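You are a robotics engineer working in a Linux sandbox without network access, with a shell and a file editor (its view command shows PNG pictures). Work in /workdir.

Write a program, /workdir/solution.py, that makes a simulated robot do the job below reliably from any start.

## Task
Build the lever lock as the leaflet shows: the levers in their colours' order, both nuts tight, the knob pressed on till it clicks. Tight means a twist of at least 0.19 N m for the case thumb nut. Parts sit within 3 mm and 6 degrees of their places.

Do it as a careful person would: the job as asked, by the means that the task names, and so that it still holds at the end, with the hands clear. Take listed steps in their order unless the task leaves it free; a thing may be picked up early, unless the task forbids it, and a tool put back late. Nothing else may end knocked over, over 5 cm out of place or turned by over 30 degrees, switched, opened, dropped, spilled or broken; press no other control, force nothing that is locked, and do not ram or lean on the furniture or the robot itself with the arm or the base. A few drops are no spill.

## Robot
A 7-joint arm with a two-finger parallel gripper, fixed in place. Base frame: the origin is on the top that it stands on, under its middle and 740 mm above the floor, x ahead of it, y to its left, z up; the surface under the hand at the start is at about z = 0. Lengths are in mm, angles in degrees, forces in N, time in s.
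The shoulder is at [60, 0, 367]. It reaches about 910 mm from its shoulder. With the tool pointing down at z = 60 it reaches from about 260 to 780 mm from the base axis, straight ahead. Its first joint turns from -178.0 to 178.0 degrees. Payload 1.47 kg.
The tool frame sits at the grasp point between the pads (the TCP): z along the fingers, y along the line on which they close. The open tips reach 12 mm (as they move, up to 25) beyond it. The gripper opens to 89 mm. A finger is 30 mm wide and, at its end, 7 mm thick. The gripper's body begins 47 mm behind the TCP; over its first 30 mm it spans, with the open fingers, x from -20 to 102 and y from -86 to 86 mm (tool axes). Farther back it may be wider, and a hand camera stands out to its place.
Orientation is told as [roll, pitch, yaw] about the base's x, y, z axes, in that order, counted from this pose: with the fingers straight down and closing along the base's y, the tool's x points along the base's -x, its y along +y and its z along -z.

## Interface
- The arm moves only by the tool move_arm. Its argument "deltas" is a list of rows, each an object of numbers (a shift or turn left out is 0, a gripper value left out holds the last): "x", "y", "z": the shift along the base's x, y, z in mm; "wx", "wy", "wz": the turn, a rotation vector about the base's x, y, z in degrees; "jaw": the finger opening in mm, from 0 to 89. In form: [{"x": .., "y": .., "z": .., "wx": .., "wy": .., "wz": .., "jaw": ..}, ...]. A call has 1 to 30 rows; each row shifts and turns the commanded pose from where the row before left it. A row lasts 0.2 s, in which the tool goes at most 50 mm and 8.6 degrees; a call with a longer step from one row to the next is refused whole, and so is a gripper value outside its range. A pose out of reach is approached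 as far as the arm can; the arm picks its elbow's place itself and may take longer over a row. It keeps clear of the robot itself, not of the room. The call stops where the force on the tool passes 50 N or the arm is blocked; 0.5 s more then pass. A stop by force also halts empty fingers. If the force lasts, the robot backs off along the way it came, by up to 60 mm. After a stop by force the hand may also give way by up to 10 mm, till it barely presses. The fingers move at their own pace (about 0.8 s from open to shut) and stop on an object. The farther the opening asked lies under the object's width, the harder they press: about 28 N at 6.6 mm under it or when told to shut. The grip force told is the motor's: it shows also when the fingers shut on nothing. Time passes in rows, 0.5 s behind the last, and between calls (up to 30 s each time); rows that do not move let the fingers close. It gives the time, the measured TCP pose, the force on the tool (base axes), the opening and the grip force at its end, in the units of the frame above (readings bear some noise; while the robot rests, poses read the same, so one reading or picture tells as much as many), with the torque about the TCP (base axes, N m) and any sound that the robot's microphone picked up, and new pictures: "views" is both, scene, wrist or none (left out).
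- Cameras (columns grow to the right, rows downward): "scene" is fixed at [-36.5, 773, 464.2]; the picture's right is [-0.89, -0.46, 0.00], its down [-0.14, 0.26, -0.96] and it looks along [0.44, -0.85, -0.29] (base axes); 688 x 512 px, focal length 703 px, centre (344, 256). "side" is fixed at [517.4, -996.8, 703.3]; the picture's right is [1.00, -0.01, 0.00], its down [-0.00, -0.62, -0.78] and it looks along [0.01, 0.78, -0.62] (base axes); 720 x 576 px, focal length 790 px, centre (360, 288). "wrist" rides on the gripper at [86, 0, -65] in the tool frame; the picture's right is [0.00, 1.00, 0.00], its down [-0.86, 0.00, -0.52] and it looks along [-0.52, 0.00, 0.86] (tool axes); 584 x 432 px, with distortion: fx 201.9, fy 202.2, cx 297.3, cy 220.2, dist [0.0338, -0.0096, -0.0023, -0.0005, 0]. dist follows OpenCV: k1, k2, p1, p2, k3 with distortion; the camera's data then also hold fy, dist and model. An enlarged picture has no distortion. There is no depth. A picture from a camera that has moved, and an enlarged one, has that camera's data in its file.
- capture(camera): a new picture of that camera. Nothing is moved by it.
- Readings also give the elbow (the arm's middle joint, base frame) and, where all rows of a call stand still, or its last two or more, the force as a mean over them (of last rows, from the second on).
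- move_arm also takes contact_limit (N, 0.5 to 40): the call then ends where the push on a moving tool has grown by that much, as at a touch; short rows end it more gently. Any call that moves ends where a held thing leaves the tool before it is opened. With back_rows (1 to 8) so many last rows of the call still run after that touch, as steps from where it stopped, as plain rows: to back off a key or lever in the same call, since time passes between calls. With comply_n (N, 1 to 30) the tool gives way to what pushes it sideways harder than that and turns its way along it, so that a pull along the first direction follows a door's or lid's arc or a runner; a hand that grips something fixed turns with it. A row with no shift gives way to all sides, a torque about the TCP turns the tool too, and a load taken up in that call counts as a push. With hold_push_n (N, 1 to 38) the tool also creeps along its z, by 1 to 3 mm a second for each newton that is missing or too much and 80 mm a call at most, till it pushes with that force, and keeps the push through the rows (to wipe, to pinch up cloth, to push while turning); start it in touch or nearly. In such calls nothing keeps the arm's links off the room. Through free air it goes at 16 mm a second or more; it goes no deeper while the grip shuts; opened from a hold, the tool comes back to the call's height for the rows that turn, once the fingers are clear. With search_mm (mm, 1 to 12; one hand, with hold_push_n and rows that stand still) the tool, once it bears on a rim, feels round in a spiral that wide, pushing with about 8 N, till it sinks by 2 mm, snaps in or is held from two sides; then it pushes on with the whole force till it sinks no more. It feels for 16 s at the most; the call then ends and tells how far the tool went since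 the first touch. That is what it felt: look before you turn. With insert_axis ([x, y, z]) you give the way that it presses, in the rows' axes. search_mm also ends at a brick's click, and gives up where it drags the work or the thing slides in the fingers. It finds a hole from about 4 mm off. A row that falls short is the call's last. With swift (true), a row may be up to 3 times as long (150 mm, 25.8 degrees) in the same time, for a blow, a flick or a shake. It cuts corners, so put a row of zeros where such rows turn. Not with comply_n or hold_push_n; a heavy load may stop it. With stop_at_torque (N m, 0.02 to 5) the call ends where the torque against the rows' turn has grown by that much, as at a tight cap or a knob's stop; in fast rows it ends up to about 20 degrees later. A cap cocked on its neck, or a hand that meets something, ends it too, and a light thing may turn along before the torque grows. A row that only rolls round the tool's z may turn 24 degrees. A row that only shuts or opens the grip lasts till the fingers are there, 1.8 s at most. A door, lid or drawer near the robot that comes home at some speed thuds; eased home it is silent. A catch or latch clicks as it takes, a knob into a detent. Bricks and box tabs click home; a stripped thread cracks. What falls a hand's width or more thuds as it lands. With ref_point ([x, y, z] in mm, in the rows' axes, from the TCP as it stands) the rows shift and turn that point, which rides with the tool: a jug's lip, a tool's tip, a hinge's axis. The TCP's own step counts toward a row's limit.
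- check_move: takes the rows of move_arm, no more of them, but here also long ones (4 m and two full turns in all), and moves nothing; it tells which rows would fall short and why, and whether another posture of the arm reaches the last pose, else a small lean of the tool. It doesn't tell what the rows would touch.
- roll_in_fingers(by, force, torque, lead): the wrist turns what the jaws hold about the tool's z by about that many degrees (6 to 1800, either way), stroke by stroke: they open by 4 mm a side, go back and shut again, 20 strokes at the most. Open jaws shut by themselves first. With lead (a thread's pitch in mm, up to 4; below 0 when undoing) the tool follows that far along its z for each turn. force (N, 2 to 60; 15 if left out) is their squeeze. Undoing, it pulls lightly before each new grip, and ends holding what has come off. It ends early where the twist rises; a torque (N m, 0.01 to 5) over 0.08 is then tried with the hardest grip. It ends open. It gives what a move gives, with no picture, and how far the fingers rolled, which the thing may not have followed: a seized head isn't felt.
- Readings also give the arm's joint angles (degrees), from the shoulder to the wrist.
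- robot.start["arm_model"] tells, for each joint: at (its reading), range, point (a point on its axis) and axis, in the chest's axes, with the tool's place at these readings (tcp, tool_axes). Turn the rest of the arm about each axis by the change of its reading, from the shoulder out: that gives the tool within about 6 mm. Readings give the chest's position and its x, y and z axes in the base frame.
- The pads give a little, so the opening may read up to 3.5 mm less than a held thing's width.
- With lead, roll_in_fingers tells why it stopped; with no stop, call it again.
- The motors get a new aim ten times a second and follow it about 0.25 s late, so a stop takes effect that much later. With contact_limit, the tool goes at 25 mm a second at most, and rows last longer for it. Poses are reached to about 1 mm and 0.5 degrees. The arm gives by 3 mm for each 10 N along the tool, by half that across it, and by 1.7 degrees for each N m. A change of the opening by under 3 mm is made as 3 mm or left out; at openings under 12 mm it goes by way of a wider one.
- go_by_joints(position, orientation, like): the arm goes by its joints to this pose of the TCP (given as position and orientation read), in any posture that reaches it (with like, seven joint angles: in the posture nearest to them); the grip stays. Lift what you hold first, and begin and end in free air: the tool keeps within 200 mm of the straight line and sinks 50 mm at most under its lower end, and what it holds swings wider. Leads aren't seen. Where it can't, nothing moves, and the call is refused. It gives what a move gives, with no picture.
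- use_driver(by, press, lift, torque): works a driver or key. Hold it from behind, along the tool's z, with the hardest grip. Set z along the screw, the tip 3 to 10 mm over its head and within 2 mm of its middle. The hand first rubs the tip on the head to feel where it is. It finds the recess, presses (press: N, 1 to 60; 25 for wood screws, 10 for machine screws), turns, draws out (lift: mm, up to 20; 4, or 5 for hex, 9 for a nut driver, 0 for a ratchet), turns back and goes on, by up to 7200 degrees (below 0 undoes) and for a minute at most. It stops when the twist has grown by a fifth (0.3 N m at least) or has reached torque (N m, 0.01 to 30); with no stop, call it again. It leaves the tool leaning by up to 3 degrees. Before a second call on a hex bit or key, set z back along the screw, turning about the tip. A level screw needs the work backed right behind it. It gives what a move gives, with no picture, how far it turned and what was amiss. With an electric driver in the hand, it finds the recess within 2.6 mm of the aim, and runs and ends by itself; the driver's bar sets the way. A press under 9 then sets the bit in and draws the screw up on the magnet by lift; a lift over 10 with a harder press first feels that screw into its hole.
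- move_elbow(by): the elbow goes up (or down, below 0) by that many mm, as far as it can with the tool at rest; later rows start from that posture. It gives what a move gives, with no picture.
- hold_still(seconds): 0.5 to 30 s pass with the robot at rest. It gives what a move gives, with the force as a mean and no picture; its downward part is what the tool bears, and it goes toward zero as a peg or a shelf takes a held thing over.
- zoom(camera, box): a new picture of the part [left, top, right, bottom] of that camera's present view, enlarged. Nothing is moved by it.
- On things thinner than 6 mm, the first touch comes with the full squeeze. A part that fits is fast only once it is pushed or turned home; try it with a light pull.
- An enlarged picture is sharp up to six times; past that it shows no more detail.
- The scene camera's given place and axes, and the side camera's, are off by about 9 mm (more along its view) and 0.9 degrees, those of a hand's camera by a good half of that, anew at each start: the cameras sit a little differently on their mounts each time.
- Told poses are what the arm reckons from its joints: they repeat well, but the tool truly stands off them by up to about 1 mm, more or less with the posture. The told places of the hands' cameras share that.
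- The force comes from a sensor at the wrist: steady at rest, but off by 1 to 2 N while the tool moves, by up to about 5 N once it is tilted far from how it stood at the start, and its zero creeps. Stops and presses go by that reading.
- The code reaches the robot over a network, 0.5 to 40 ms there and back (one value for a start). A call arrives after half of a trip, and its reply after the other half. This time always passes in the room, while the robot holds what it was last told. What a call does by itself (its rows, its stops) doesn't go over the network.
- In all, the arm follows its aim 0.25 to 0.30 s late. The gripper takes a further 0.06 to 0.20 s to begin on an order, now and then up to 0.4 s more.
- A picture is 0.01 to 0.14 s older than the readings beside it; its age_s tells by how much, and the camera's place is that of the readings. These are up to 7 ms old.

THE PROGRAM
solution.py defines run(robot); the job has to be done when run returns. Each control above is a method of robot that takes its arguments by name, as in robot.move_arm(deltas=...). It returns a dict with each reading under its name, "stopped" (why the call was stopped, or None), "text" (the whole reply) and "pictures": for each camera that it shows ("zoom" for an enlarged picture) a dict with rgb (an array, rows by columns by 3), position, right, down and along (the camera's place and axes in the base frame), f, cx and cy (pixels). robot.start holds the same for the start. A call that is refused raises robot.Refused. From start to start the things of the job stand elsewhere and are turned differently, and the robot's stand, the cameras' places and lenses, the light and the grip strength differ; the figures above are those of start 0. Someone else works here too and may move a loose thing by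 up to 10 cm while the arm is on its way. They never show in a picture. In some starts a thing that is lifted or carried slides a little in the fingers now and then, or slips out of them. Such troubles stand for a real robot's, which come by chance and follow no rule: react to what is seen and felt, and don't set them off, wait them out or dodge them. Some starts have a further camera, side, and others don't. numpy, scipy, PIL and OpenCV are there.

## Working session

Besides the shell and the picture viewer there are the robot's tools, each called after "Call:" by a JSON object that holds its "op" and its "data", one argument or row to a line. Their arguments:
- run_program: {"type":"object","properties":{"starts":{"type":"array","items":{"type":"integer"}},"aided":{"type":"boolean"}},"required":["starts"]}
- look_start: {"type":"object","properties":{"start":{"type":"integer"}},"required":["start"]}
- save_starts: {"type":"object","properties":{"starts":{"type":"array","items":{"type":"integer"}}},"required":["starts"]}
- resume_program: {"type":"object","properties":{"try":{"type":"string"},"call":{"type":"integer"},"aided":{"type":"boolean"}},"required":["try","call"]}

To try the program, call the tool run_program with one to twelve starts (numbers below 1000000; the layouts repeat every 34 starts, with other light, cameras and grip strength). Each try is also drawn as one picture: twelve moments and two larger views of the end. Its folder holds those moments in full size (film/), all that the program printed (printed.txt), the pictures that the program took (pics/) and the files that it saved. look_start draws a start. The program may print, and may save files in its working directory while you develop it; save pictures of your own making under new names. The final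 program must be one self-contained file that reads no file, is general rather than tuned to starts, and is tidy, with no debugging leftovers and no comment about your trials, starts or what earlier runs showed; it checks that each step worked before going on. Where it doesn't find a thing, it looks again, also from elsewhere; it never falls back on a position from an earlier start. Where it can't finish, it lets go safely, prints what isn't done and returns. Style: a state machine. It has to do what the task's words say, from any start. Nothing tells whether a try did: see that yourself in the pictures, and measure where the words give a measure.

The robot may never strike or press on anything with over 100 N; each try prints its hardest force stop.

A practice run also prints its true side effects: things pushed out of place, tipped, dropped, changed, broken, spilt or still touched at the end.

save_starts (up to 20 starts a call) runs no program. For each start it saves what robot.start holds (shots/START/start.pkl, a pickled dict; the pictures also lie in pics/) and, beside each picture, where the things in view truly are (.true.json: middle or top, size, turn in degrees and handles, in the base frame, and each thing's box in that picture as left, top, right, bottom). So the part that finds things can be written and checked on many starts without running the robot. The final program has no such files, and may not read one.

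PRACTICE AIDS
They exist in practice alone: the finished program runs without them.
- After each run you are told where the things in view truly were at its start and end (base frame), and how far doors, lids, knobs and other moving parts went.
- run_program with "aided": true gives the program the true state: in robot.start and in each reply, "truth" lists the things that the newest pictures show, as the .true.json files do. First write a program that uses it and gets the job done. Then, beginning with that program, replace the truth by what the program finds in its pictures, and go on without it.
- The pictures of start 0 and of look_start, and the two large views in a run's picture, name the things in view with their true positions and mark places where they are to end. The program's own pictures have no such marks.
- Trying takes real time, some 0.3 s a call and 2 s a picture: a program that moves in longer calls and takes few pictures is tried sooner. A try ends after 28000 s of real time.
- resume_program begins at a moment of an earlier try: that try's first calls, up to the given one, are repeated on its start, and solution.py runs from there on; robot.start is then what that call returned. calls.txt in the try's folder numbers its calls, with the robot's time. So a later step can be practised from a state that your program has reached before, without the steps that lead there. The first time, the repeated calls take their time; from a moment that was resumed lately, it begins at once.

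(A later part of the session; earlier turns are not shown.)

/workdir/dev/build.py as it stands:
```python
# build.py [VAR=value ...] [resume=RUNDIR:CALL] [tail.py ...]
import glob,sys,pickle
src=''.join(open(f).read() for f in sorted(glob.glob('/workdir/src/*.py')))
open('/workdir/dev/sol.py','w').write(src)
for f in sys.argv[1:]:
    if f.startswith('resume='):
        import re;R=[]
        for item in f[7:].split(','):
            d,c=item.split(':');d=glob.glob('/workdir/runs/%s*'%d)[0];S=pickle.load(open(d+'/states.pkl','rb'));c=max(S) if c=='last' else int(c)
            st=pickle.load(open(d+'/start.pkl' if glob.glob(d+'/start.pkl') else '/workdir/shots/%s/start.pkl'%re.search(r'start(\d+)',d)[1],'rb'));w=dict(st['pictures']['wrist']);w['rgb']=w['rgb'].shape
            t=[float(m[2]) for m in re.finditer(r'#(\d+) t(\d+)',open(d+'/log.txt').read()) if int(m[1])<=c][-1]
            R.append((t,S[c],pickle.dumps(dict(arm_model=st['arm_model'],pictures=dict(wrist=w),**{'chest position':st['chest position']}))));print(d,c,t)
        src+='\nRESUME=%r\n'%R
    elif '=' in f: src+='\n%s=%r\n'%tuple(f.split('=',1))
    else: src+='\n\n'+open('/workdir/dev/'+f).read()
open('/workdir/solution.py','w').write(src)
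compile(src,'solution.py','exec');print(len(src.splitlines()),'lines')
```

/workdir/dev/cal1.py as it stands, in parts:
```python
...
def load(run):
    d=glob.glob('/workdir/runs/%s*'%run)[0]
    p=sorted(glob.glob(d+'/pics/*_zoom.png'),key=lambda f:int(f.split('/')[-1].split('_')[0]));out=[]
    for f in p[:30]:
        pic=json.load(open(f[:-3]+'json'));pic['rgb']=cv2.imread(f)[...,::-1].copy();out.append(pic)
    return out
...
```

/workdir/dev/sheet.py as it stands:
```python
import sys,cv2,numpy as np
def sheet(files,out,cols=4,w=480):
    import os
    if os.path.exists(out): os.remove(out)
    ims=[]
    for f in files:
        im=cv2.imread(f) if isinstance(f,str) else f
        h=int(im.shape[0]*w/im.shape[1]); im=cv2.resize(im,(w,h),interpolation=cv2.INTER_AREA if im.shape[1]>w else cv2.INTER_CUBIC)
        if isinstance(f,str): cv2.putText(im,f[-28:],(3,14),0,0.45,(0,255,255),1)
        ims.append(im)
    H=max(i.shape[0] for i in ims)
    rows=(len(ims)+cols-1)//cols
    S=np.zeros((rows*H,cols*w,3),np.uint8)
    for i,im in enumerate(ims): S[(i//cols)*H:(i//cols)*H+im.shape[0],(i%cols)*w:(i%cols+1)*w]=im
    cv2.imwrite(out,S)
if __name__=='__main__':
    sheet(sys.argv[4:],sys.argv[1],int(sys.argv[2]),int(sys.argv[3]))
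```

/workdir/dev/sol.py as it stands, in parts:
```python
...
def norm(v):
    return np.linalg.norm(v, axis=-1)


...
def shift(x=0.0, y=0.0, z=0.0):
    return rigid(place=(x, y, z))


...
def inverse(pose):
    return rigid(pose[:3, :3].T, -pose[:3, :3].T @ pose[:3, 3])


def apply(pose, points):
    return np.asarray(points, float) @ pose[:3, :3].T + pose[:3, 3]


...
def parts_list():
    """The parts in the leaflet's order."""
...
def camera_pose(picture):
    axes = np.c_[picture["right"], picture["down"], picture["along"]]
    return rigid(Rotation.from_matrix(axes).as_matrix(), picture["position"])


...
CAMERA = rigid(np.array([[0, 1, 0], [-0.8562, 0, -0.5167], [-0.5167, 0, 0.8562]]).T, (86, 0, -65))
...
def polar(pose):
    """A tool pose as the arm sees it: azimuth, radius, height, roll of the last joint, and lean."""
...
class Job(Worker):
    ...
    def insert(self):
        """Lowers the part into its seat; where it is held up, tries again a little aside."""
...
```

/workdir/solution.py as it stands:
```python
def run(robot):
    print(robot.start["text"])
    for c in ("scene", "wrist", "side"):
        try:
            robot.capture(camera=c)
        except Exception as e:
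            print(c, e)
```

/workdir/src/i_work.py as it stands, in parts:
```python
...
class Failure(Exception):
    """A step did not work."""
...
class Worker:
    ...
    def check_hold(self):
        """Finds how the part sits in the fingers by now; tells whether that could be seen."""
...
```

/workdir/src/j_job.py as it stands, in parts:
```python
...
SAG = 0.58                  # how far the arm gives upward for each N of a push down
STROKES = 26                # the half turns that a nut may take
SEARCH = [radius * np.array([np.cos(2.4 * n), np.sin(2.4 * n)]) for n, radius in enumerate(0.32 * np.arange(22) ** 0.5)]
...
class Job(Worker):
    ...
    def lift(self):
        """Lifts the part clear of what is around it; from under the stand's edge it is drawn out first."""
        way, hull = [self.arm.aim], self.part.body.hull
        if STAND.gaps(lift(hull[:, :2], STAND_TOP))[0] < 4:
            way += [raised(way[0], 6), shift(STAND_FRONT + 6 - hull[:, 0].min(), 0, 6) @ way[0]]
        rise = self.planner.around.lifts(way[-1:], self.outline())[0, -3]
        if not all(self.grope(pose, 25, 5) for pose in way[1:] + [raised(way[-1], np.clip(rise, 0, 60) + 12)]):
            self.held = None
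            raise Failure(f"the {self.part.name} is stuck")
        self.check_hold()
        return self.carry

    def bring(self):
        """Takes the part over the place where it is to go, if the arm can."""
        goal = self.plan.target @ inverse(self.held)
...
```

View /workdir/dev/s.png

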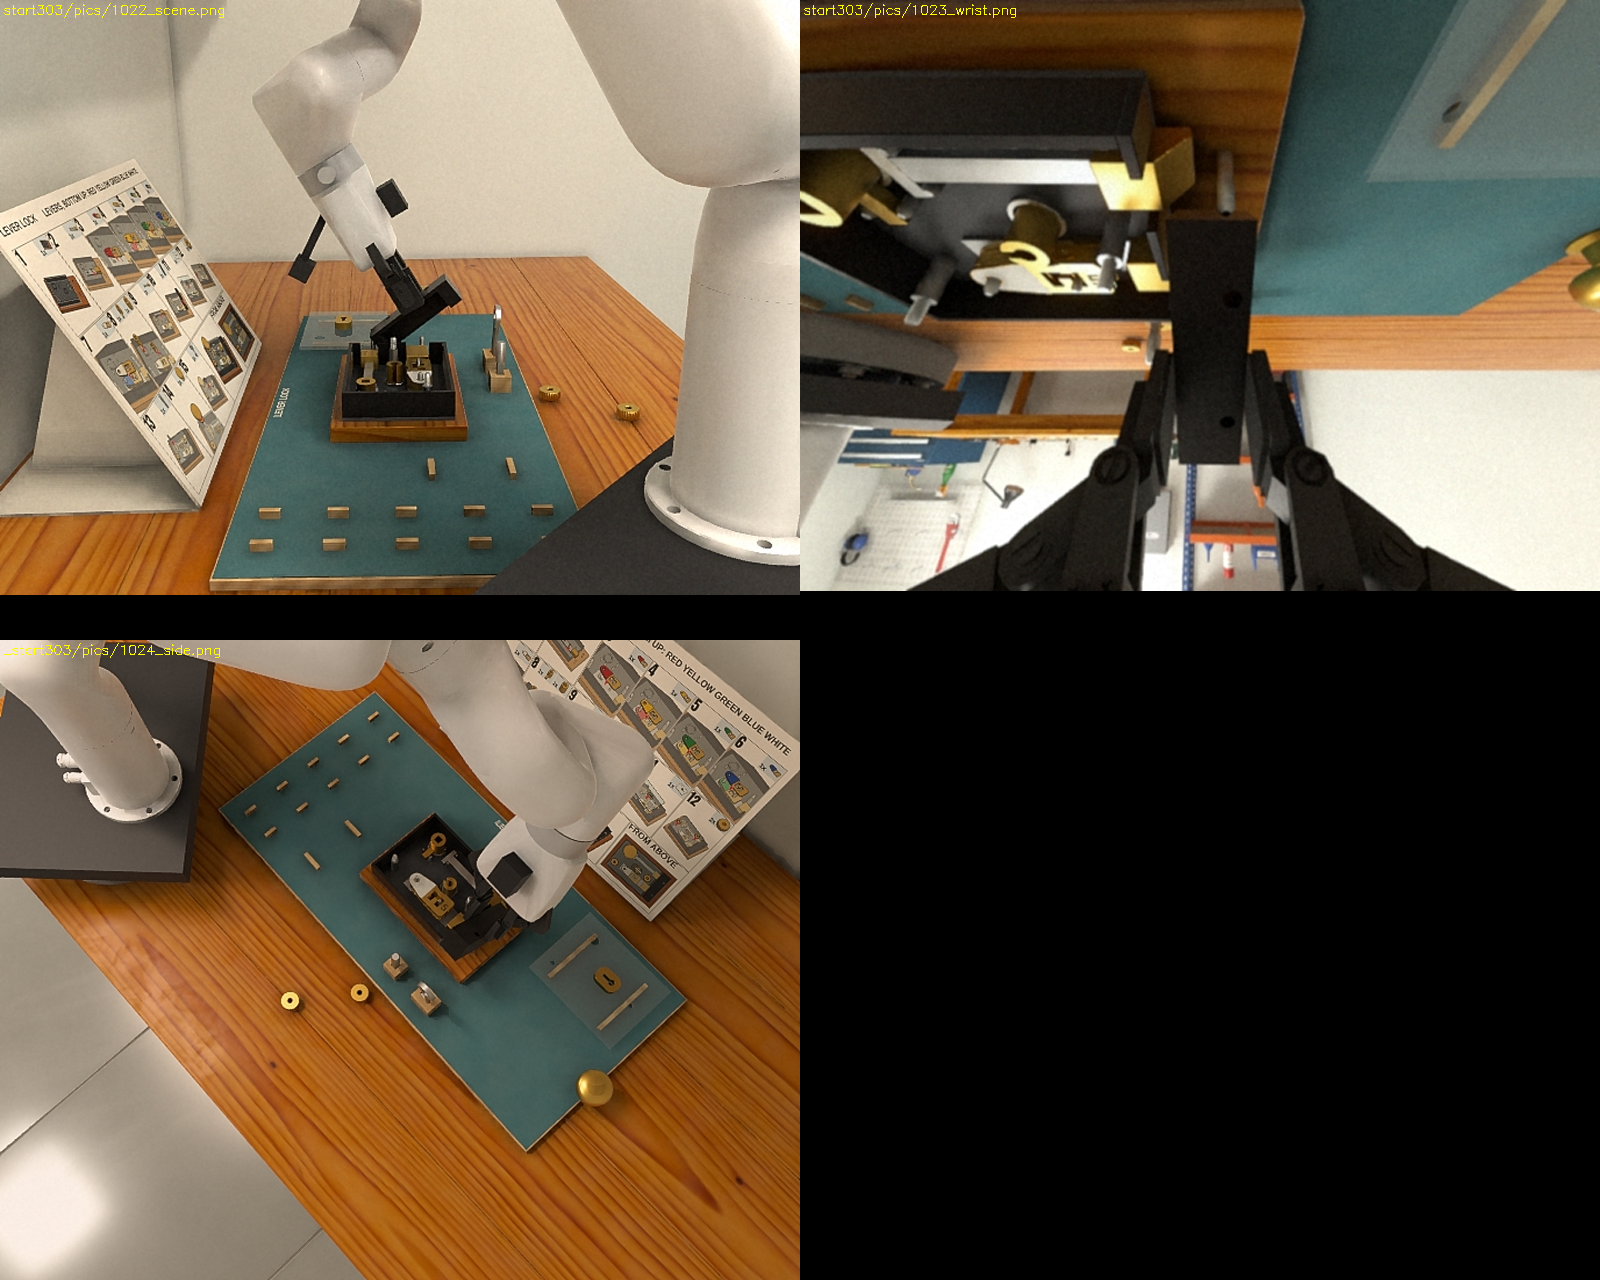

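```bash
cd /workdir; python3 - <<'E'
import glob,re,json,sys
sys.path.insert(0,'dev')
from sheet import sheet
from sol import *
d='runs/056_start303'
p=sorted(glob.glob(d+'/pics/*_zoom.png'),key=lambda f:int(f.split('/')[-1].split('_')[0]))
calls=[l.split() for l in open(d+'/calls.txt') if 'zoom' in l]
sel=[(c[0],f) for c,f in zip(calls,p) if int(c[0]) in (867,872,905,909,914,917,952,956,961,967,983,988)]
sheet([f for c,f in sel],'dev/s.png',4,440)
for c,f in sel:
    j=json.load(open(f[:-3]+'json'));t=camera_pose(j)@inverse(CAMERA);print(c,f[-12:],np.round(t[:3,3]),np.round(polar(t)))
E
```

```text
867 919_zoom.png [ 434. -370.   83.] [-45. 526.  83. -33.   0.  -0.]
872 924_zoom.png [ 433. -370.   73.] [-45. 525.  73. -33.  -0.  -0.]
909 962_zoom.png [ 497. -296.  111.] [-34. 528. 111. -57. -42.  27.]
914 967_zoom.png [ 496. -297.   77.] [-34. 528.  77. -57. -42.  26.]
917 970_zoom.png [ 438. -375.  132.] [-45. 533. 132.  75. -31.  -8.]
952 006_zoom.png [ 454. -369.  164.] [-43. 540. 164. 139.  -1. -18.]
956 010_zoom.png [ 402. -419.  153.] [ -51.  541.  153. -113.   56.   23.]
961 015_zoom.png [ 402. -419.   73.] [ -51.  541.   73. -113.   56.   23.]
967 022_zoom.png [ 413. -402.  261.] [-49. 534. 261.  11.   7.  28.]
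```

View /workdir/dev/s.png

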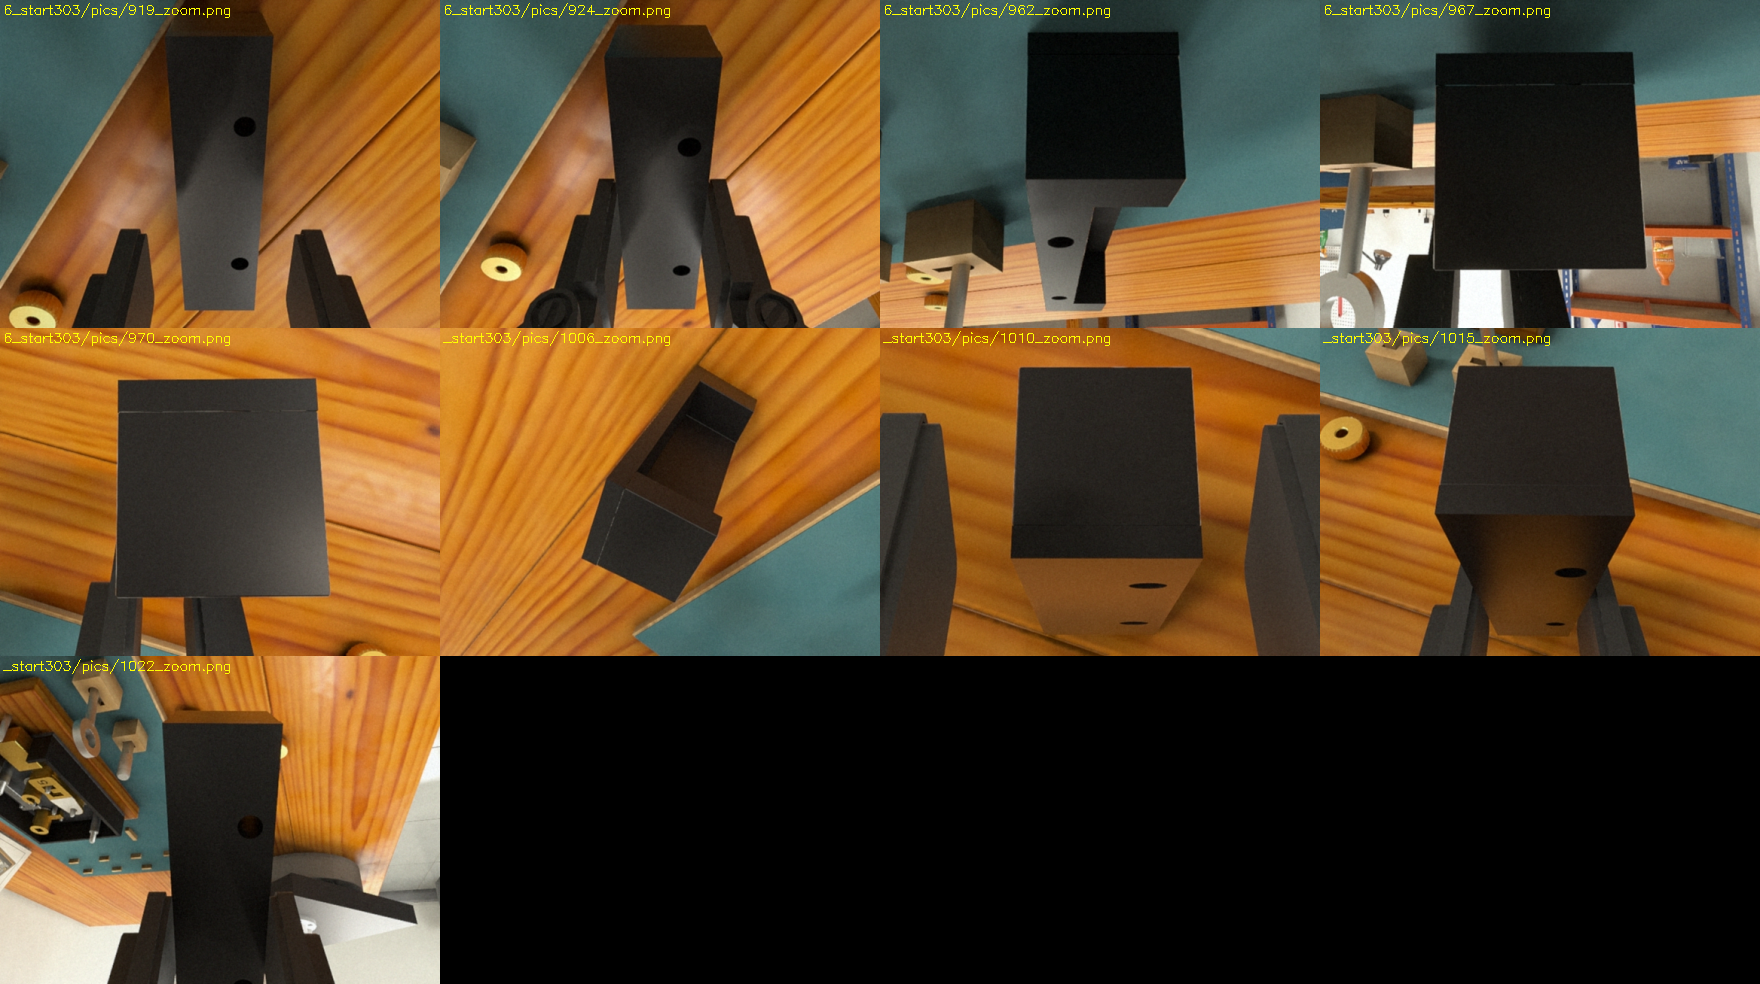

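```bash
cd /workdir; cat src/h_plan.py
```

```text
# ------------------------------------------------------------------------------------------ planning holds

Grips = namedtuple("Grips", "poses costs width give")   # tool poses in a part's frame that share one orientation
Plan = namedtuple("Plan", "cost grip width give opening target seating")    # give: how much narrower it may turn out
STEEPEST = 68                       # the most that the tool may lean
HANDY = 540                         # the distance from the shoulder at which it can lean every way
REGRIP = 2.5                        # the cost of putting a part down and taking it anew
UPS = np.unique(np.round([(turn(z=a) @ turn(y=b))[:3, 2] for a, b in lattice(span(0, 360, 7.5), span(0, 180, 7.5))], 6),
                axis=0)             # the ways up that are tried for putting a part down


@lru_cache(1)
def grips_of(kind):
    """All the ways to hold a part, each with a cost that grows as the hold gets less sure."""
    families = []
    for handle in kind.handles:
        face = lattice(span(*handle.across, 1.5), span(*handle.up, 1))
        balance = undo(handle.frames[0], kind.shape.balance)[::2]
        places = lattice(span(handle.across[0] - 12, handle.across[1] + 12, 3),
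                         handle.depths or np.arange(handle.up[1] - 2.3, handle.up[0] - 24, -2.0))
        for tilt in range(-180, 180, 10):
            axes = turn(y=-tilt) @ DOWN
            side, along = axes[:3:2, 0], axes[:3:2, 2]
            tips = places + (0, PAD * abs(along[0]))
            deep, off = (tips[:, None] - face) @ along, (face - tips[:, None]) @ side
            patch = (deep > 0.6 * handle.margin) & (deep < 28) & (np.abs(off) < PAD - handle.margin)
            share = patch / np.maximum(patch.sum(1, keepdims=True), 1)
            middle = share @ face
            spread = np.sum(share * norm(face - middle[:, None]), 1)
            costs = ((2 + kind.mass * norm(middle - balance) / 700) / (spread + 2) + np.abs(np.sum(share * off, 1)) / 25
                     + 4 / np.clip((deep * patch).max(1), 1, 14))
            kept = np.flatnonzero(patch.any(1))
            kept = kept[np.argsort(costs[kept])]
            poses = np.tile(axes, (len(kept), 1, 1))
            poses[:, :3:2, 3] = tips[kept] - along * tip_reach(handle.width)
            families += [Grips(frame @ poses @ hand, costs[kept], handle.width, 4)
                         for frame in handle.frames for hand in spins(180) if len(kept)]
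    return families


def pinch(shape, grip):
    """What the pads meet of a part as they close: the place of its middle, its width and the hold's cost."""
    x, y, z = undo(grip, shape.skin).T
    inside = np.minimum(PAD - np.abs(x), -z)        # how far inside the pads' outline each point lies
    if (inside > 3).sum() < 20:
        return 0.0, 0.0, np.inf
    low, high = y[inside > 0].min(), y[inside > 0].max()
    slant = max(y[inside > 3].min() - low, high - y[inside > 3].max()) / 3
    left, right = (np.c_[x, z][(inside > 0) & (np.abs(y - side) < 0.7)] for side in (low, high))
    skew = KDTree(left).query(right)[0].min() / (high - low + 0.1)
    lever = norm((left.mean(0) + right.mean(0)) / 2 - undo(grip, shape.balance)[::2])
    cost = 1 + 5 * slant + 4 * skew + lever / 12 + 4 / min(inside.max(), 12)
    return (low + high) / 2, high - low, cost if max(slant, skew) < 0.6 and 3 < high - low < 70 else np.inf


def pinches(part, terrain):
    """Ways to take a part as it lies by whatever of it the pads meet; it may turn as they close."""
    shape, families = part.kind.shape, []
    flattest = min(part.pose[:3, :3].T, key=lambda axis: abs(axis[2]))
    for yaw, tilt, aside in lattice(range(0, 360, 15), range(-45, 46, 15), range(-18, 19, 6)):
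        tips = shift(*apply(part.pose, shape.balance)) @ turn(z=heading(flattest) + yaw) @ shift(aside, 0, -10)
        tips = tips @ turn(y=tilt) @ DOWN
        for settled in (False, True):
            middle, width, cost = pinch(shape, inverse(part.pose) @ tips)
            tool = tips @ shift(0, middle, -tip_reach(min(width, 70)))
            if not settled:
                tips = shift(z=max(terrain.lifts([tool], jaw_points(round(min(width, 70))))[0, 3] + 0.8, 0)) @ tips
        if np.isfinite(cost):
            families.append(Grips((inverse(part.pose) @ tool)[None], np.array([cost]), width, width - 2))
    return families


def fits_between_fingers(shape, grips, width):
    """For each grip, whether nothing of the part but its handle is in the hand's way."""
    skin = shape.skin[::max(1, len(shape.skin) // 900)]
    local = np.abs((skin - grips[:, None, :3, 3]) @ grips[:, :3, :3] + (0, 0, 99))
    x, y, behind = local[..., 0], local[..., 1], tip_reach(width) + 99 - local[..., 2]
    finger = (x < PAD + 1) & (y > width / 2 + 0.6) & (y < width / 2 + 20) & (behind > -0.5)
    return ~(finger | ((behind > 50) & (x < 60))).any(1)


def slips_off(shape, pose, grip, width):
    """Whether the opened fingers can be drawn off a part without catching on it."""
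    tools = [withdrawn(pose @ grip, distance) for distance in (15, 30, 45, 60)]
    return fits_between_fingers(shape, inverse(pose) @ tools, width + RELEASE_SPARE).all()


def sampled(shape, family, count):
    """Some of a family's grips, from the best to the worst."""
    kept = np.arange(0, len(family.poses), max(len(family.poses) // count, 1))
    kept = kept[fits_between_fingers(shape, family.poses[kept], family.width)]
    return family._replace(poses=family.poses[kept], costs=family.costs[kept])


def cheapest(options, count):
    return sorted((option for option in options if option[0] < 99), key=lambda option: option[0])[:count]


def best_of(*plans):
    return min(filter(None, plans), key=lambda plan: plan.cost, default=None)


def lean_cost(lean):
    return np.where(lean < STEEPEST, lean / 90 + (lean / 50) ** 2, np.inf)


@lru_cache(1)
def falls_of(shape):
    """For each way up in which a part may be let go: its foot's level, the way up it comes to lie in, the risk."""
    feet, apart = (shape.hull @ UPS.T).min(0), np.degrees(np.arccos(np.clip(UPS @ UPS.T, -1, 1)))
    heights = UPS @ shape.balance - feet
    rests = np.where(apart < 11, heights + 0.012 * apart, np.inf).argmin(1)
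    for _ in range(6):
        rests = rests[rests]
    margins = np.where(apart[np.ix_(rests, rests)] > 35, apart, 180).min(1)
    risks = angle_between(UPS, UPS[rests]) / 15 + (heights - heights[rests]) / 6 + (15 / margins) ** 2
    return feet, rests, np.where(margins > 10, risks, np.inf)


def table_costs(shape, family):
    """What it costs to hold a part by each of these grips while it is on the table in each way up."""
    axes = family.poses[0][:3, :3]
    lowest = family.poses[:, :3, 3] @ UPS.T + (hand_hull(round(family.width + 6)) @ axes.T @ UPS.T).min(0)
    costs = lean_cost(angle_between(UPS, -axes[:, 2]) + 3) + 5 * np.abs(UPS @ axes[:, 1])
    return np.where(lowest > falls_of(shape)[0] + 0.4, np.float16(costs), np.inf)


def drop_costs(terrain, tools, opening, drop):
    """What it costs to let go at each tool pose, for want of room or height."""
    lifts = np.maximum(terrain.lifts(tools, hand_points(round(opening))) + 0.4, 0)[:, 1:]
    return np.where(lifts <= drop, 0.5 / ROOMS[2:] + lifts / max(drop, 4), np.inf).min(1)


class Planner:
    """Finds a grip that serves both where a part lies and where it is to go."""

    def __init__(self, chain, kit, others, part):
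        self.chain, self.kit, self.others, self.part, self.shape = chain, kit, others, part, part.kind.shape
        self.around, self.at_seat = (Terrain(kit, others, at) for at in (part.body.middle, (kit @ part.seat)[:3, 3]))
        self.families, self.picks = self.rated(grips_of(part.kind)), {}

    def strain(self, poses):
        """How awkward each tool pose is for the arm; without end where it is out of reach."""
        poses = np.reshape(poses, (-1, 4, 4))
        if not len(poses):
            return np.zeros(0)
        joints, reached = self.chain.solve(poses)
        cost = 0.4 * (joints[:, 6] / 150) ** 4 + np.maximum(15 - joints[:, 5], 0) / 8 + 0.3 * (joints[:, 3] < 42)
        return np.where(reached, cost + lean_cost(angle_between(poses[:, :3, 2], -EZ)), np.inf)

    def rated(self, families):
        """The families of grips that the arm can take where the part lies, each with its strain."""
        fresh = [family for family in families if (self.part.pose @ family.poses[0])[2, 2] < -0.3]
        costs = self.strain([self.part.pose @ family.poses[0] for family in fresh])
        return [(cost, family) for cost, family in zip(costs, fresh) if np.isfinite(cost)]

    def pickable(self, family):
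        """The grips of a family for which there is room where the part lies, and the openings for them."""
        if id(family.poses) not in self.picks:
            hand = hand_points(round(family.width + PICK_SPARE))
            kept = np.flatnonzero(self.around.room(self.part.pose @ family.poses, hand[::9]) >= 0)
            kept = kept[fits_between_fingers(self.shape, family.poses[kept], family.width)]
            kept = np.r_[kept[:110], kept[110::max(len(kept) // 110, 1)]]
            room = self.around.room(self.part.pose @ family.poses[kept], hand)
            kept, room = kept[room >= 0.5], room[room >= 0.5]
            self.picks[id(family.poses)] = (
                family._replace(poses=family.poses[kept], costs=family.costs[kept] + 0.8 / room),
                family.width + PICK_SPARE + np.minimum(room, 6))
        return self.picks[id(family.poses)]

    def choose(self, options, terrain, seating):
        """The best plan among options of (cost so far, family of grips, the part's pose at the end)."""
        best, (spare, drop) = None, (RELEASE_SPARE, self.part.kind.drop) if seating else (6, 1)
        for cost, family, target in sorted(options, key=lambda option: option[0] + option[1].costs[0]):
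            if not cost + family.costs[0] < (best.cost - 0.15 if best else 99):
                break
            grips, openings = self.pickable(family)
            totals = cost + grips.costs + drop_costs(terrain, target @ grips.poses, family.width + spare, drop)
            for index in np.argsort(totals)[:3]:
                total, grip = totals[index], grips.poses[index]
                if total < (best.cost if best else 99) and self.serves(grip, family.width, target):
                    best = Plan(total, grip, family.width, family.give, openings[index], target, seating)
        return best

    def serves(self, grip, width, target):
        """Whether a grip has not failed before, and can be taken and left again at both ends."""
        ends = np.array([self.part.pose, target])
        return (not any(np.allclose((ends[0] @ grip)[:3, :3], pose[:3, :3], atol=0.1) for pose in self.part.refused)
                and all(slips_off(self.shape, end, grip, width) for end in ends)
                and np.isfinite(self.strain(ends @ grip)).all())

    def seatings(self, families):
        """For each family, the part's poses in its seat to which the arm can bring it, with their costs."""
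        kind, seat = self.part.kind, self.kit @ self.part.seat
        options = [(number, 0.3 * (other > 0 and not kind.proud), seat @ twin)
                   for number, family in enumerate(families) for other, twin in enumerate(kind.twins)
                   if (twin @ family.poses[0])[2, 2] < (-0.999 if kind is NUT else -0.37)]
        strains = self.strain([target @ families[number].poses[0] for number, _, target in options])
        found = [[] for _ in families]
        for (number, cost, target), strain in zip(options, strains):
            found[number].append((cost + 1.5 * strain, target))
        return [cheapest(options, 4) for options in found]

    def to_seat(self):
        seatings = self.seatings([family for _, family in self.families])
        return self.choose([(cost + more, family, target) for (cost, family), options in zip(self.families, seatings)
                            for more, target in options], self.at_seat, True)

    @cached_property
    def falls(self):
        """The ways up that the part comes to lie in, and the costs of letting it go; what was tried costs more."""
        _, rests, risks = falls_of(self.shape)
        return rests, risks + REGRIP + sum(2.0 * (angle_between(UPS, up) < 14) for up in self.part.releases)

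    @cached_property
    def prospects(self):
        """For each family and each way up: its best grip to begin with, and the cost all the way to the seat."""
        kind, (rests, risks), every = self.part.kind, self.falls, grips_of(self.part.kind)
        families = [sampled(self.shape, family, max(6000 // len(every), 12)) for family in every]
        families = [family for family in families if len(family.poses)]
        seated = [np.min([cost + drop_costs(self.at_seat, target @ grips, width + RELEASE_SPARE, kind.drop)
                          for cost, target in options[:2]] + [np.full(len(grips), 40)], 0)
                  for (grips, _, width, _), options in zip(families, self.seatings(families))]
        tables = [table_costs(self.shape, family) for family in families]
        firsts, totals = np.zeros((len(families), len(UPS)), np.int16), np.full((len(families), len(UPS)), 40.0)
        for _ in range(4):
            onward = risks + totals.min(0)[rests]
            for number, (family, table, direct) in enumerate(zip(families, tables, seated)):
                costs = table.T + family.costs + np.minimum(direct, (table + onward).min(1))
                firsts[number], totals[number] = costs.argmin(1), np.minimum(costs.min(1), 50)
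        return families, firsts, totals

    def outlook(self, targets, terrain):
        """What it costs to go on after the part has been let go in each of these poses, all the same way up."""
        families, firsts, totals = self.prospects
        number = (UPS @ targets[0][2, :3]).argmax()
        rest = self.falls[0][number]
        best = np.argsort(totals[:, rest])[:20]
        grips = np.array([families[family].poses[firsts[family, rest]] for family in best])
        rested = targets @ nudged(np.eye(4), np.r_[0, 0, 0, rotation_vector(aligning(UPS[rest], UPS[number]))],
                                  self.shape.middle)
        rested[:, 2, 3] += Body(self.shape, targets[0]).foot - Body(self.shape, rested[0]).foot
        tools = np.reshape(rested[:, None] @ grips, (-1, 4, 4))
        costs = self.strain(tools) + 20 * (terrain.room(tools, hand_points(40)[::7], -3) < 2)
        return (np.minimum(costs.reshape(len(targets), -1), 20) + totals[best, rest]).min(1)

    def free_spots(self):
        """Places at a handy reach, flat and clear far enough around, with their costs and what stands there."""
        terrain = Terrain(self.kit, self.others, self.kit[:3, 3], 500, 2.0)
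        uneven = cv2.morphologyEx(terrain.heights, cv2.MORPH_GRADIENT, np.ones((3, 3))) > 1
        tall = terrain.heights > MAT_TOP + 2
        spots = apply(self.kit, lattice(span(-280, 300, 10), span(-280, 110, 10), (0,)))
        flat, clear = (2 * cv2.distanceTransform(np.uint8(~mask), cv2.DIST_L2, 3)[terrain.cells(spots)]
                       for mask in (uneven, tall))
        spots[:, 2] = terrain.heights[terrain.cells(spots)]
        off = np.abs(norm((spots - SHOULDER)[:, :2]) - HANDY)
        costs = (off / 60 + (off / 150) ** 4 + norm(spots - self.part.body.middle) / 300 + (spots[:, 2] < 5) * 0.5
                 + np.maximum(self.shape.radius + 60 - clear, 0) / 15 + 99 * (spots[:, 2] > MAT_TOP + 2)
                 + 12 * np.maximum(1 - flat / (self.shape.radius + 14), 0))
        costs -= costs.min()
        for _ in range(6):
            cost, spot = costs.min(), spots[costs.argmin()]
            costs[norm(spots - spot) < 60] = np.inf
            yield cost, spot, Terrain(self.kit, self.others, spot)

    def placings(self, up, spot, terrain):
        """The poses on a spot, with one way up, in which the part has room, and what it costs to go on from them."""
        targets = np.array([shift(*spot) @ spin @ self.shape.standing(up) for spin in spins(30)])
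        costs = self.outlook(targets, terrain)
        return [(cost, target) for cost, target, room in zip(costs, targets, terrain.room(targets, self.shape.skin, -1))
                if room > 5]

    def parkings(self, pose, grip):
        """The poses in which the part may be put down as it hangs in the fingers; the best first."""
        for _, spot, terrain in islice(self.free_spots(), 3):
            options = [(cost + self.strain(target @ grip)[0] + drop_costs(terrain, [target @ grip], 45, 20)[0], target)
                       for cost, target in self.placings(pose[2, :3], spot, terrain)]
            yield from (target for _, target in cheapest(options, 4))

    def to_table(self, families, most_turn):
        """A plan that puts the part down on a free spot, so that the rest of its way gets easier."""
        (rests, risks), turns, options = self.falls, angle_between(UPS, self.part.pose[2, :3]), []
        onward = np.where(turns <= most_turn, self.prospects[2].min(0)[rests], 99)
        risks = risks + 2 * REGRIP * ((turns[rests] < 30) & (onward > 2 * REGRIP))      # no nearer to the right way up
        for cost, family in families:
            grips = self.pickable(family)[0]
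            if len(grips.poses):
                costs = cost + risks + (table_costs(self.shape, grips).T + grips.costs).min(1)
                options += [(costs[up] + onward[up], costs[up] - grips.costs.min(), family, up)
                            for up in np.argsort(costs + onward)[:4]]
        options, best = cheapest(options, 120), None
        for extra, spot, terrain in self.free_spots() if options else ():
            if best and best.cost < options[0][0] + 0.5 * extra + 3.5:
                break
            placings = {up: self.placings(UPS[up], spot, terrain) for up in {option[3] for option in options}}
            placed = [(cost + more, family, target) for _, cost, family, up in options for more, target in placings[up]]
            strains = self.strain([target @ family.poses[0] for _, family, target in placed])
            best = best_of(best, self.choose([(cost + 0.5 * (strain + extra), *rest)
                                              for (cost, *rest), strain in zip(placed, strains)], terrain, False))
        return best

    def plan(self):
        """Straight to the seat if a good grip does for that; else by way of the table, if that is surer."""
        best = self.to_seat()
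        if not best or best.cost > 5.5:
            best = best_of(best, self.to_table(self.families, 180))
        if not best or best.cost > 14:
            best = best_of(best, self.to_table(self.rated(pinches(self.part, self.around)), 20))
        return best
```

Call:
{"op": "resume_program", "data": {
  "try": "056_start301",
  "call": 728
}}

```text
start 301: the program ran to its end; ended at 1014 s after 3 calls; force stops 1, the hardest at 50 N; side effects: none; picture: runs/062_start301/film.png
truly, at the start (base frame, mm): dead bolt middle [317.0, -58.0, 31.0], turned 45.0 degrees; red lock lever middle [340.0, 110.0, 21.0], turned -45.0 degrees; yellow lock lever middle [258.0, 28.0, 21.0], turned -45.0 degrees; green lock lever middle [381.0, 151.0, 21.0], turned -45.0 degrees; blue lock lever middle [217.0, -13.0, 21.0], turned -45.0 degrees; white lock lever middle [299.0, 69.0, 21.0], turned -45.0 degrees; key curtain middle [548.0, -272.0, 23.0], turned -45.0 degrees; latch follower middle [603.0, -416.0, 25.0], turned 106.0 degrees; latch bolt middle [424.0, 93.0, 20.0], turned 56.0 degrees; bolt keep middle [511.0, -404.0, 16.0], turned 48.0 degrees; clear lock cover middle [698.0, -224.0, 27.0], turned -45.0 degrees; knob spindle middle [428.0, -223.0, 41.0], turned -45.0 degrees; bit key middle [474.0, -269.0, 53.0], turned -45.0 degrees; case thumb nut middle [388.0, -329.0, 7.0], turned 99.0 degrees; case thumb nut middle [330.0, -252.0, 7.0], turned -94.0 degrees; door knob middle [749.0, -442.0, 21.0], turned -159.0 degrees
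truly, at the end (base frame, mm): dead bolt middle [484.0, -142.0, 46.0], turned -45.0 degrees; red lock lever middle [467.0, -126.0, 38.0], turned -45.0 degrees; yellow lock lever middle [467.0, -126.0, 41.0], turned -45.0 degrees; green lock lever middle [467.0, -126.0, 44.0], turned -45.0 degrees; blue lock lever middle [467.0, -126.0, 47.0], turned -45.0 degrees; white lock lever middle [467.0, -126.0, 50.0], turned -45.0 degrees; key curtain middle [493.0, -113.0, 45.0], turned -45.0 degrees; latch follower middle [468.0, -57.0, 47.0], turned -46.0 degrees; latch bolt middle [528.0, -105.0, 42.0], turned -45.0 degrees; bolt keep middle [546.0, -171.0, 45.0], turned -45.0 degrees; clear lock cover middle [480.0, -105.0, 68.0], turned -45.0 degrees; bit key middle [474.0, -269.0, 53.0], turned -45.0 degrees; case thumb nut middle [418.0, -86.0, 72.0], turned -101.0 degrees; case thumb nut middle [521.0, -139.0, 72.0], turned 71.0 degrees; door knob middle [474.0, -52.0, 90.0], turned -24.0 degrees; rim lock case middle [492.0, -117.0, 43.0], turned -45.0 degrees
every row is in reach
```

```bash
cd /workdir; sed -n '690,729p' runs/056_start301/calls.txt | tr '\n' ';'
```

```text
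690 946.7 s check_move;691 952.8 s move_arm;692 952.8 s zoom;693 954.2 s check_move;694 961.1 s move_arm;695 962.5 s move_arm;696 962.5 s zoom;697 964.6 s move_arm;698 967.5 s move_arm;699 969.2 s move_arm;700 970.5 s move_arm;701 970.6 s zoom;702 972.1 s move_elbow;703 972.2 s check_move;704 977.3 s move_arm;705 977.3 s zoom;706 977.4 s zoom;707 978.6 s move_arm;708 978.6 s zoom;709 978.7 s zoom;710 979.6 s move_arm;711 984.8 s move_arm;712 985.8 s move_arm;713 987.5 s move_arm;714 988.7 s move_arm;715 988.7 s zoom;716 988.8 s check_move;717 992.1 s move_arm;718 995.8 s move_arm;719 997.7 s move_arm;720 1001.5 s move_arm;721 1004.6 s move_arm;722 1005.5 s move_arm;723 1010.3 s move_arm;724 1010.3 s zoom;725 1010.6 s check_move;726 1014.0 s move_arm;727 1014.0 s zoom;728 1014.2 s check_move;729 1019.5 s move_arm;
```

Call:
{"op": "resume_program", "data": {
  "try": "056_start301",
  "call": 722
}}

```text
start 301: the program ran to its end; ended at 1006 s after 3 calls; force stops 1, the hardest at 50 N; side effects: lever knob is still touched; picture: runs/063_start301/film.png
truly, at the start (base frame, mm): dead bolt middle [317.0, -58.0, 31.0], turned 45.0 degrees; red lock lever middle [340.0, 110.0, 21.0], turned -45.0 degrees; yellow lock lever middle [258.0, 28.0, 21.0], turned -45.0 degrees; green lock lever middle [381.0, 151.0, 21.0], turned -45.0 degrees; blue lock lever middle [217.0, -13.0, 21.0], turned -45.0 degrees; white lock lever middle [299.0, 69.0, 21.0], turned -45.0 degrees; key curtain middle [548.0, -272.0, 23.0], turned -45.0 degrees; latch follower middle [603.0, -416.0, 25.0], turned 106.0 degrees; latch bolt middle [424.0, 93.0, 20.0], turned 56.0 degrees; bolt keep middle [511.0, -404.0, 16.0], turned 48.0 degrees; clear lock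 cover middle [698.0, -224.0, 27.0], turned -45.0 degrees; knob spindle middle [428.0, -223.0, 41.0], turned -45.0 degrees; bit key middle [474.0, -269.0, 53.0], turned -45.0 degrees; case thumb nut middle [388.0, -329.0, 7.0], turned 99.0 degrees; case thumb nut middle [330.0, -252.0, 7.0], turned -94.0 degrees; door knob middle [749.0, -442.0, 21.0], turned -159.0 degrees
truly, at the end (base frame, mm): dead bolt middle [484.0, -142.0, 46.0], turned -45.0 degrees; red lock lever middle [467.0, -126.0, 38.0], turned -45.0 degrees; yellow lock lever middle [467.0, -126.0, 41.0], turned -45.0 degrees; green lock lever middle [467.0, -126.0, 44.0], turned -45.0 degrees; blue lock lever middle [467.0, -126.0, 47.0], turned -45.0 degrees; white lock lever middle [467.0, -126.0, 50.0], turned -45.0 degrees; key curtain middle [493.0, -113.0, 45.0], turned -45.0 degrees; latch follower middle [468.0, -57.0, 47.0], turned -46.0 degrees; latch bolt middle [528.0, -105.0, 42.0], turned -45.0 degrees; bolt keep middle [546.0, -171.0, 45.0], turned -45.0 degrees; clear lock cover middle [480.0, -105.0, 68.0], turned -45.0 degrees; bit key middle [474.0, -269.0, 53.0], turned -45.0 degrees; case thumb nut middle [418.0, -86.0, 72.0], turned -101.0 degrees; case thumb nut middle [521.0, -139.0, 72.0], turned 71.0 degrees; door knob middle [475.0, -52.0, 90.0], turned -24.0 degrees; rim lock case middle [492.0, -117.0, 43.0], turned -45.0 degrees
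time_s: 1005.5
position: [475.7, -50.9, 135.9]
orientation: [0.4, 1.9, 179.8]
ft_force: [-0.2, 0.9, 1.9]
wrist_torque: [-0.15, -0.04, -0.01]
width: 0.0
gripper_force: 22.2
joint angles: [-29.5, 11.3, 21.6, 141.3, -9.7, 26.6, 0.4]
elbow: [161.1, -34.8, 645.2]
joints allow a turn about the tool's z of: [180.0, -210.0]
chest position: [-0.0, -0.0, 367.0]
chest axes: [[1.0, 0.0, 0.0], [0.0, 1.0, 0.0], [0.0, 0.0, 1.0]]
heard: snap
stops so far: 1, the hardest at 50 N
stopped in row 3: the force on the tool passed its limit at 50 N (the readings are from after the stop); the commanded pose is now the measured one
```

```bash
cd /workdir; python3 dev/build.py; cat > dev/lev.py <<'E'
from sol import *
import glob,pickle,collections
P=parts_list();D=collections.defaultdict(list)
for d in sorted(glob.glob('/workdir/runs/04[1238]_*')+glob.glob('/workdir/runs/05[57]_*')):
    import re
    try: log=open(d+'/log.txt').read()
    except: continue
    for m in re.finditer(r'== lift [^\n]*\n(?:[^=][^\n]*\n)*?  F(\d+) fit_in_hand ([a-z ]+?) score',log):
        try: o=pickle.load(open(d+'/F%s.pkl'%m[1],'rb'))
        except Exception as e: continue
        part=P[o[1]-2];held=inverse(o[6])@o[3][0]
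        D[part.name.split()[-1] if 'lever' in part.name or 'nut' in part.name else part.name].append(part.kind.mass*norm(apply(held,part.kind.shape.balance)[::2]-(0,15)))
for k,v in D.items(): print(k,len(v),np.round(np.percentile(v,[50,90,100])))
E
cd dev; python3 lev.py
```

```text
2486 lines
dead bolt 34 [3748. 8993. 9418.]
lever 171 [ 857.  927. 1015.]
follower 46 [ 569. 1191. 1552.]
curtain 31 [276. 452. 761.]
latch bolt 36 [1474. 1732. 7120.]
keep 34 [ 6554.  7065. 13478.]
cover 30 [ 668. 1210. 1523.]
nut 79 [211. 334. 693.]
spindle 40 [415. 501. 834.]
knob 42 [2250. 2786. 4045.]
key 37 [ 788.  997. 1411.]
```

```bash
cd /workdir; dev/E <<'E'
sub('src/j_job.py','''            raise Failure(f"the {self.part.name} is stuck")
        self.check_hold()
        return self.carry
''','''            raise Failure(f"the {self.part.name} is stuck")
        self.check_hold()
        kind = self.part.kind
        self.wary |= kind.mass * norm(apply(self.held @ shift(*kind.shape.balance), (0, 0, 0))[::2] - (0, 15)) > SWINGS
        return self.carry
''')
sub('src/j_job.py','apply(self.held @ shift(*kind.shape.balance), (0, 0, 0))','apply(self.held, kind.shape.balance)',
'STROKES = 26 ','SWINGS = 12000              # the moment about the pads, in g mm, from which a part may swing down on its way\nSTROKES = 26 ')
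E
sed -n 1,20p src/j_job.py; awk 'length>120' src/*.py; python3 dev/build.py STOP="dead bolt" t_log.py
```

```text
# ------------------------------------------------------------------------------------------------ the job

TRIES = 12                  # how often one part may be begun
LOOKS = ((0, 0), (45, 18), (135, 0), (90, -16), (-45, 18), (-135, 0), (-90, 18), (0, -16))     # rolls and leans
SURVEY = ((-180, 10), (-160, -200), (0, -210), (0, 10), (160, 20), (160, -200), (320, -190), (380, -80), (300, 20))
WORK_PLACE = (((-320, -340), (450, 165)), ((-420, -420), (520, 175)))     # searched at first, and later on
NUT_WIDTH = NUT.handles[0].width
SNUG, TIGHT = 0.09, 0.19    # twists in N m: of a nut that has come down on the cover, and of a tight one
PUSHES = (8, 14, 20, 26, 32, 38, 38)    # in N, on the knob
SAG = 0.58                  # how far the arm gives upward for each N of a push down
SWINGS = 12000              # the moment about the pads, in g mm, from which a part may swing down on its way
STROKES = 26                # the half turns that a nut may take
SEARCH = [radius * np.array([np.cos(2.4 * n), np.sin(2.4 * n)]) for n, radius in enumerate(0.32 * np.arange(22) ** 0.5)]
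BLIND = range(8, 13)        # the tries at a seat that go by the planned hold, in case the looks mislead
FAILURES = 20               # how many steps may fail in all
BAD_DATA = (ValueError, IndexError, cv2.error)      # what a fit or a plan raises when it has nothing to go on


2579 lines
```

Call:
{"op": "run_program", "data": {
  "starts": [303,301]
}}

```text
start 303: the program ran to its end; ended at 306 s after 222 calls; force stops 0; side effects: none; picture: runs/064_start303/film.png
truly, at the start (base frame, mm): dead bolt middle [293.0, -37.0, 24.0], turned 44.0 degrees; red lock lever middle [340.0, 110.0, 21.0], turned -45.0 degrees; yellow lock lever middle [258.0, 28.0, 21.0], turned -45.0 degrees; green lock lever middle [381.0, 151.0, 21.0], turned -45.0 degrees; blue lock lever middle [217.0, -13.0, 21.0], turned -45.0 degrees; white lock lever middle [299.0, 69.0, 21.0], turned -45.0 degrees; key curtain middle [606.0, -404.0, 23.0], turned -16.0 degrees; latch follower middle [583.0, -315.0, 25.0], turned -45.0 degrees; latch bolt middle [546.0, 6.0, 20.0], turned 157.0 degrees; bolt keep middle [449.0, -364.0, 16.0], turned -95.0 degrees; clear lock cover middle [698.0, -224.0, 27.0], turned -45.0 degrees; knob spindle middle [428.0, -223.0, 41.0], turned -45.0 degrees; bit key middle [474.0, -269.0, 53.0], turned -45.0 degrees; case thumb nut middle [366.0, -258.0, 7.0], turned -172.0 degrees; case thumb nut middle [274.0, -272.0, 7.0], turned 135.0 degrees; door knob middle [686.0, -371.0, 33.0], turned 125.0 degrees
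truly, at the end (base frame, mm): dead bolt middle [483.0, -143.0, 46.0], turned -45.0 degrees; red lock lever middle [340.0, 110.0, 21.0], turned -45.0 degrees; yellow lock lever middle [258.0, 28.0, 21.0], turned -45.0 degrees; green lock lever middle [381.0, 151.0, 21.0], turned -45.0 degrees; blue lock lever middle [217.0, -13.0, 21.0], turned -45.0 degrees; white lock lever middle [299.0, 69.0, 21.0], turned -45.0 degrees; key curtain middle [606.0, -404.0, 23.0], turned -16.0 degrees; latch follower middle [583.0, -315.0, 25.0], turned -45.0 degrees; latch bolt middle [546.0, 6.0, 20.0], turned 157.0 degrees; bolt keep middle [449.0, -364.0, 16.0], turned -95.0 degrees; clear lock cover middle [698.0, -224.0, 27.0], turned -45.0 degrees; knob spindle middle [428.0, -223.0, 41.0], turned -45.0 degrees; bit key middle [474.0, -269.0, 53.0], turned -45.0 degrees; case thumb nut middle [366.0, -258.0, 7.0], turned -172.0 degrees; case thumb nut middle [274.0, -272.0, 7.0], turned 135.0 degrees; door knob middle [686.0, -371.0, 33.0], turned 125.0 degrees
kit [480.4 -104.5 0.1] -45.3
Not done: red lever, yellow lever, green lever, blue lever, white lever, follower, curtain, latch bolt, keep, cover, first nut, second nut, spindle, knob, key

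start 301: the program ran to its end; ended at 127 s after 117 calls; force stops 0; side effects: none; picture: runs/064_start301/film.png
truly, at the start (base frame, mm): dead bolt middle [317.0, -58.0, 31.0], turned 45.0 degrees; red lock lever middle [340.0, 110.0, 21.0], turned -45.0 degrees; yellow lock lever middle [258.0, 28.0, 21.0], turned -45.0 degrees; green lock lever middle [381.0, 151.0, 21.0], turned -45.0 degrees; blue lock lever middle [217.0, -13.0, 21.0], turned -45.0 degrees; white lock lever middle [299.0, 69.0, 21.0], turned -45.0 degrees; key curtain middle [548.0, -272.0, 23.0], turned -45.0 degrees; latch follower middle [603.0, -416.0, 25.0], turned 106.0 degrees; latch bolt middle [424.0, 93.0, 20.0], turned 56.0 degrees; bolt keep middle [511.0, -404.0, 16.0], turned 48.0 degrees; clear lock cover middle [698.0, -224.0, 27.0], turned -45.0 degrees; knob spindle middle [428.0, -223.0, 41.0], turned -45.0 degrees; bit key middle [474.0, -269.0, 53.0], turned -45.0 degrees; case thumb nut middle [388.0, -329.0, 7.0], turned 99.0 degrees; case thumb nut middle [330.0, -252.0, 7.0], turned -94.0 degrees; door knob middle [749.0, -442.0, 21.0], turned -159.0 degrees
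truly, at the end (base frame, mm): dead bolt middle [483.0, -142.0, 46.0], turned -45.0 degrees; red lock lever middle [340.0, 110.0, 21.0], turned -45.0 degrees; yellow lock lever middle [258.0, 28.0, 21.0], turned -45.0 degrees; green lock lever middle [381.0, 151.0, 21.0], turned -45.0 degrees; blue lock lever middle [217.0, -13.0, 21.0], turned -45.0 degrees; white lock lever middle [299.0, 69.0, 21.0], turned -45.0 degrees; key curtain middle [548.0, -272.0, 23.0], turned -45.0 degrees; latch follower middle [603.0, -416.0, 25.0], turned 106.0 degrees; latch bolt middle [424.0, 93.0, 20.0], turned 56.0 degrees; bolt keep middle [511.0, -404.0, 16.0], turned 48.0 degrees; clear lock cover middle [698.0, -224.0, 27.0], turned -45.0 degrees; knob spindle middle [428.0, -223.0, 41.0], turned -45.0 degrees; bit key middle [474.0, -269.0, 53.0], turned -45.0 degrees; case thumb nut middle [388.0, -329.0, 7.0], turned 99.0 degrees; case thumb nut middle [330.0, -252.0, 7.0], turned -94.0 degrees; door knob middle [749.0, -442.0, 21.0], turned -159.0 degrees
kit [480.6 -105.4 -0.1] -45.0
Not done: red lever, yellow lever, green lever, blue lever, white lever, follower, curtain, latch bolt, keep, cover, first nut, second nut, spindle, knob, key
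```

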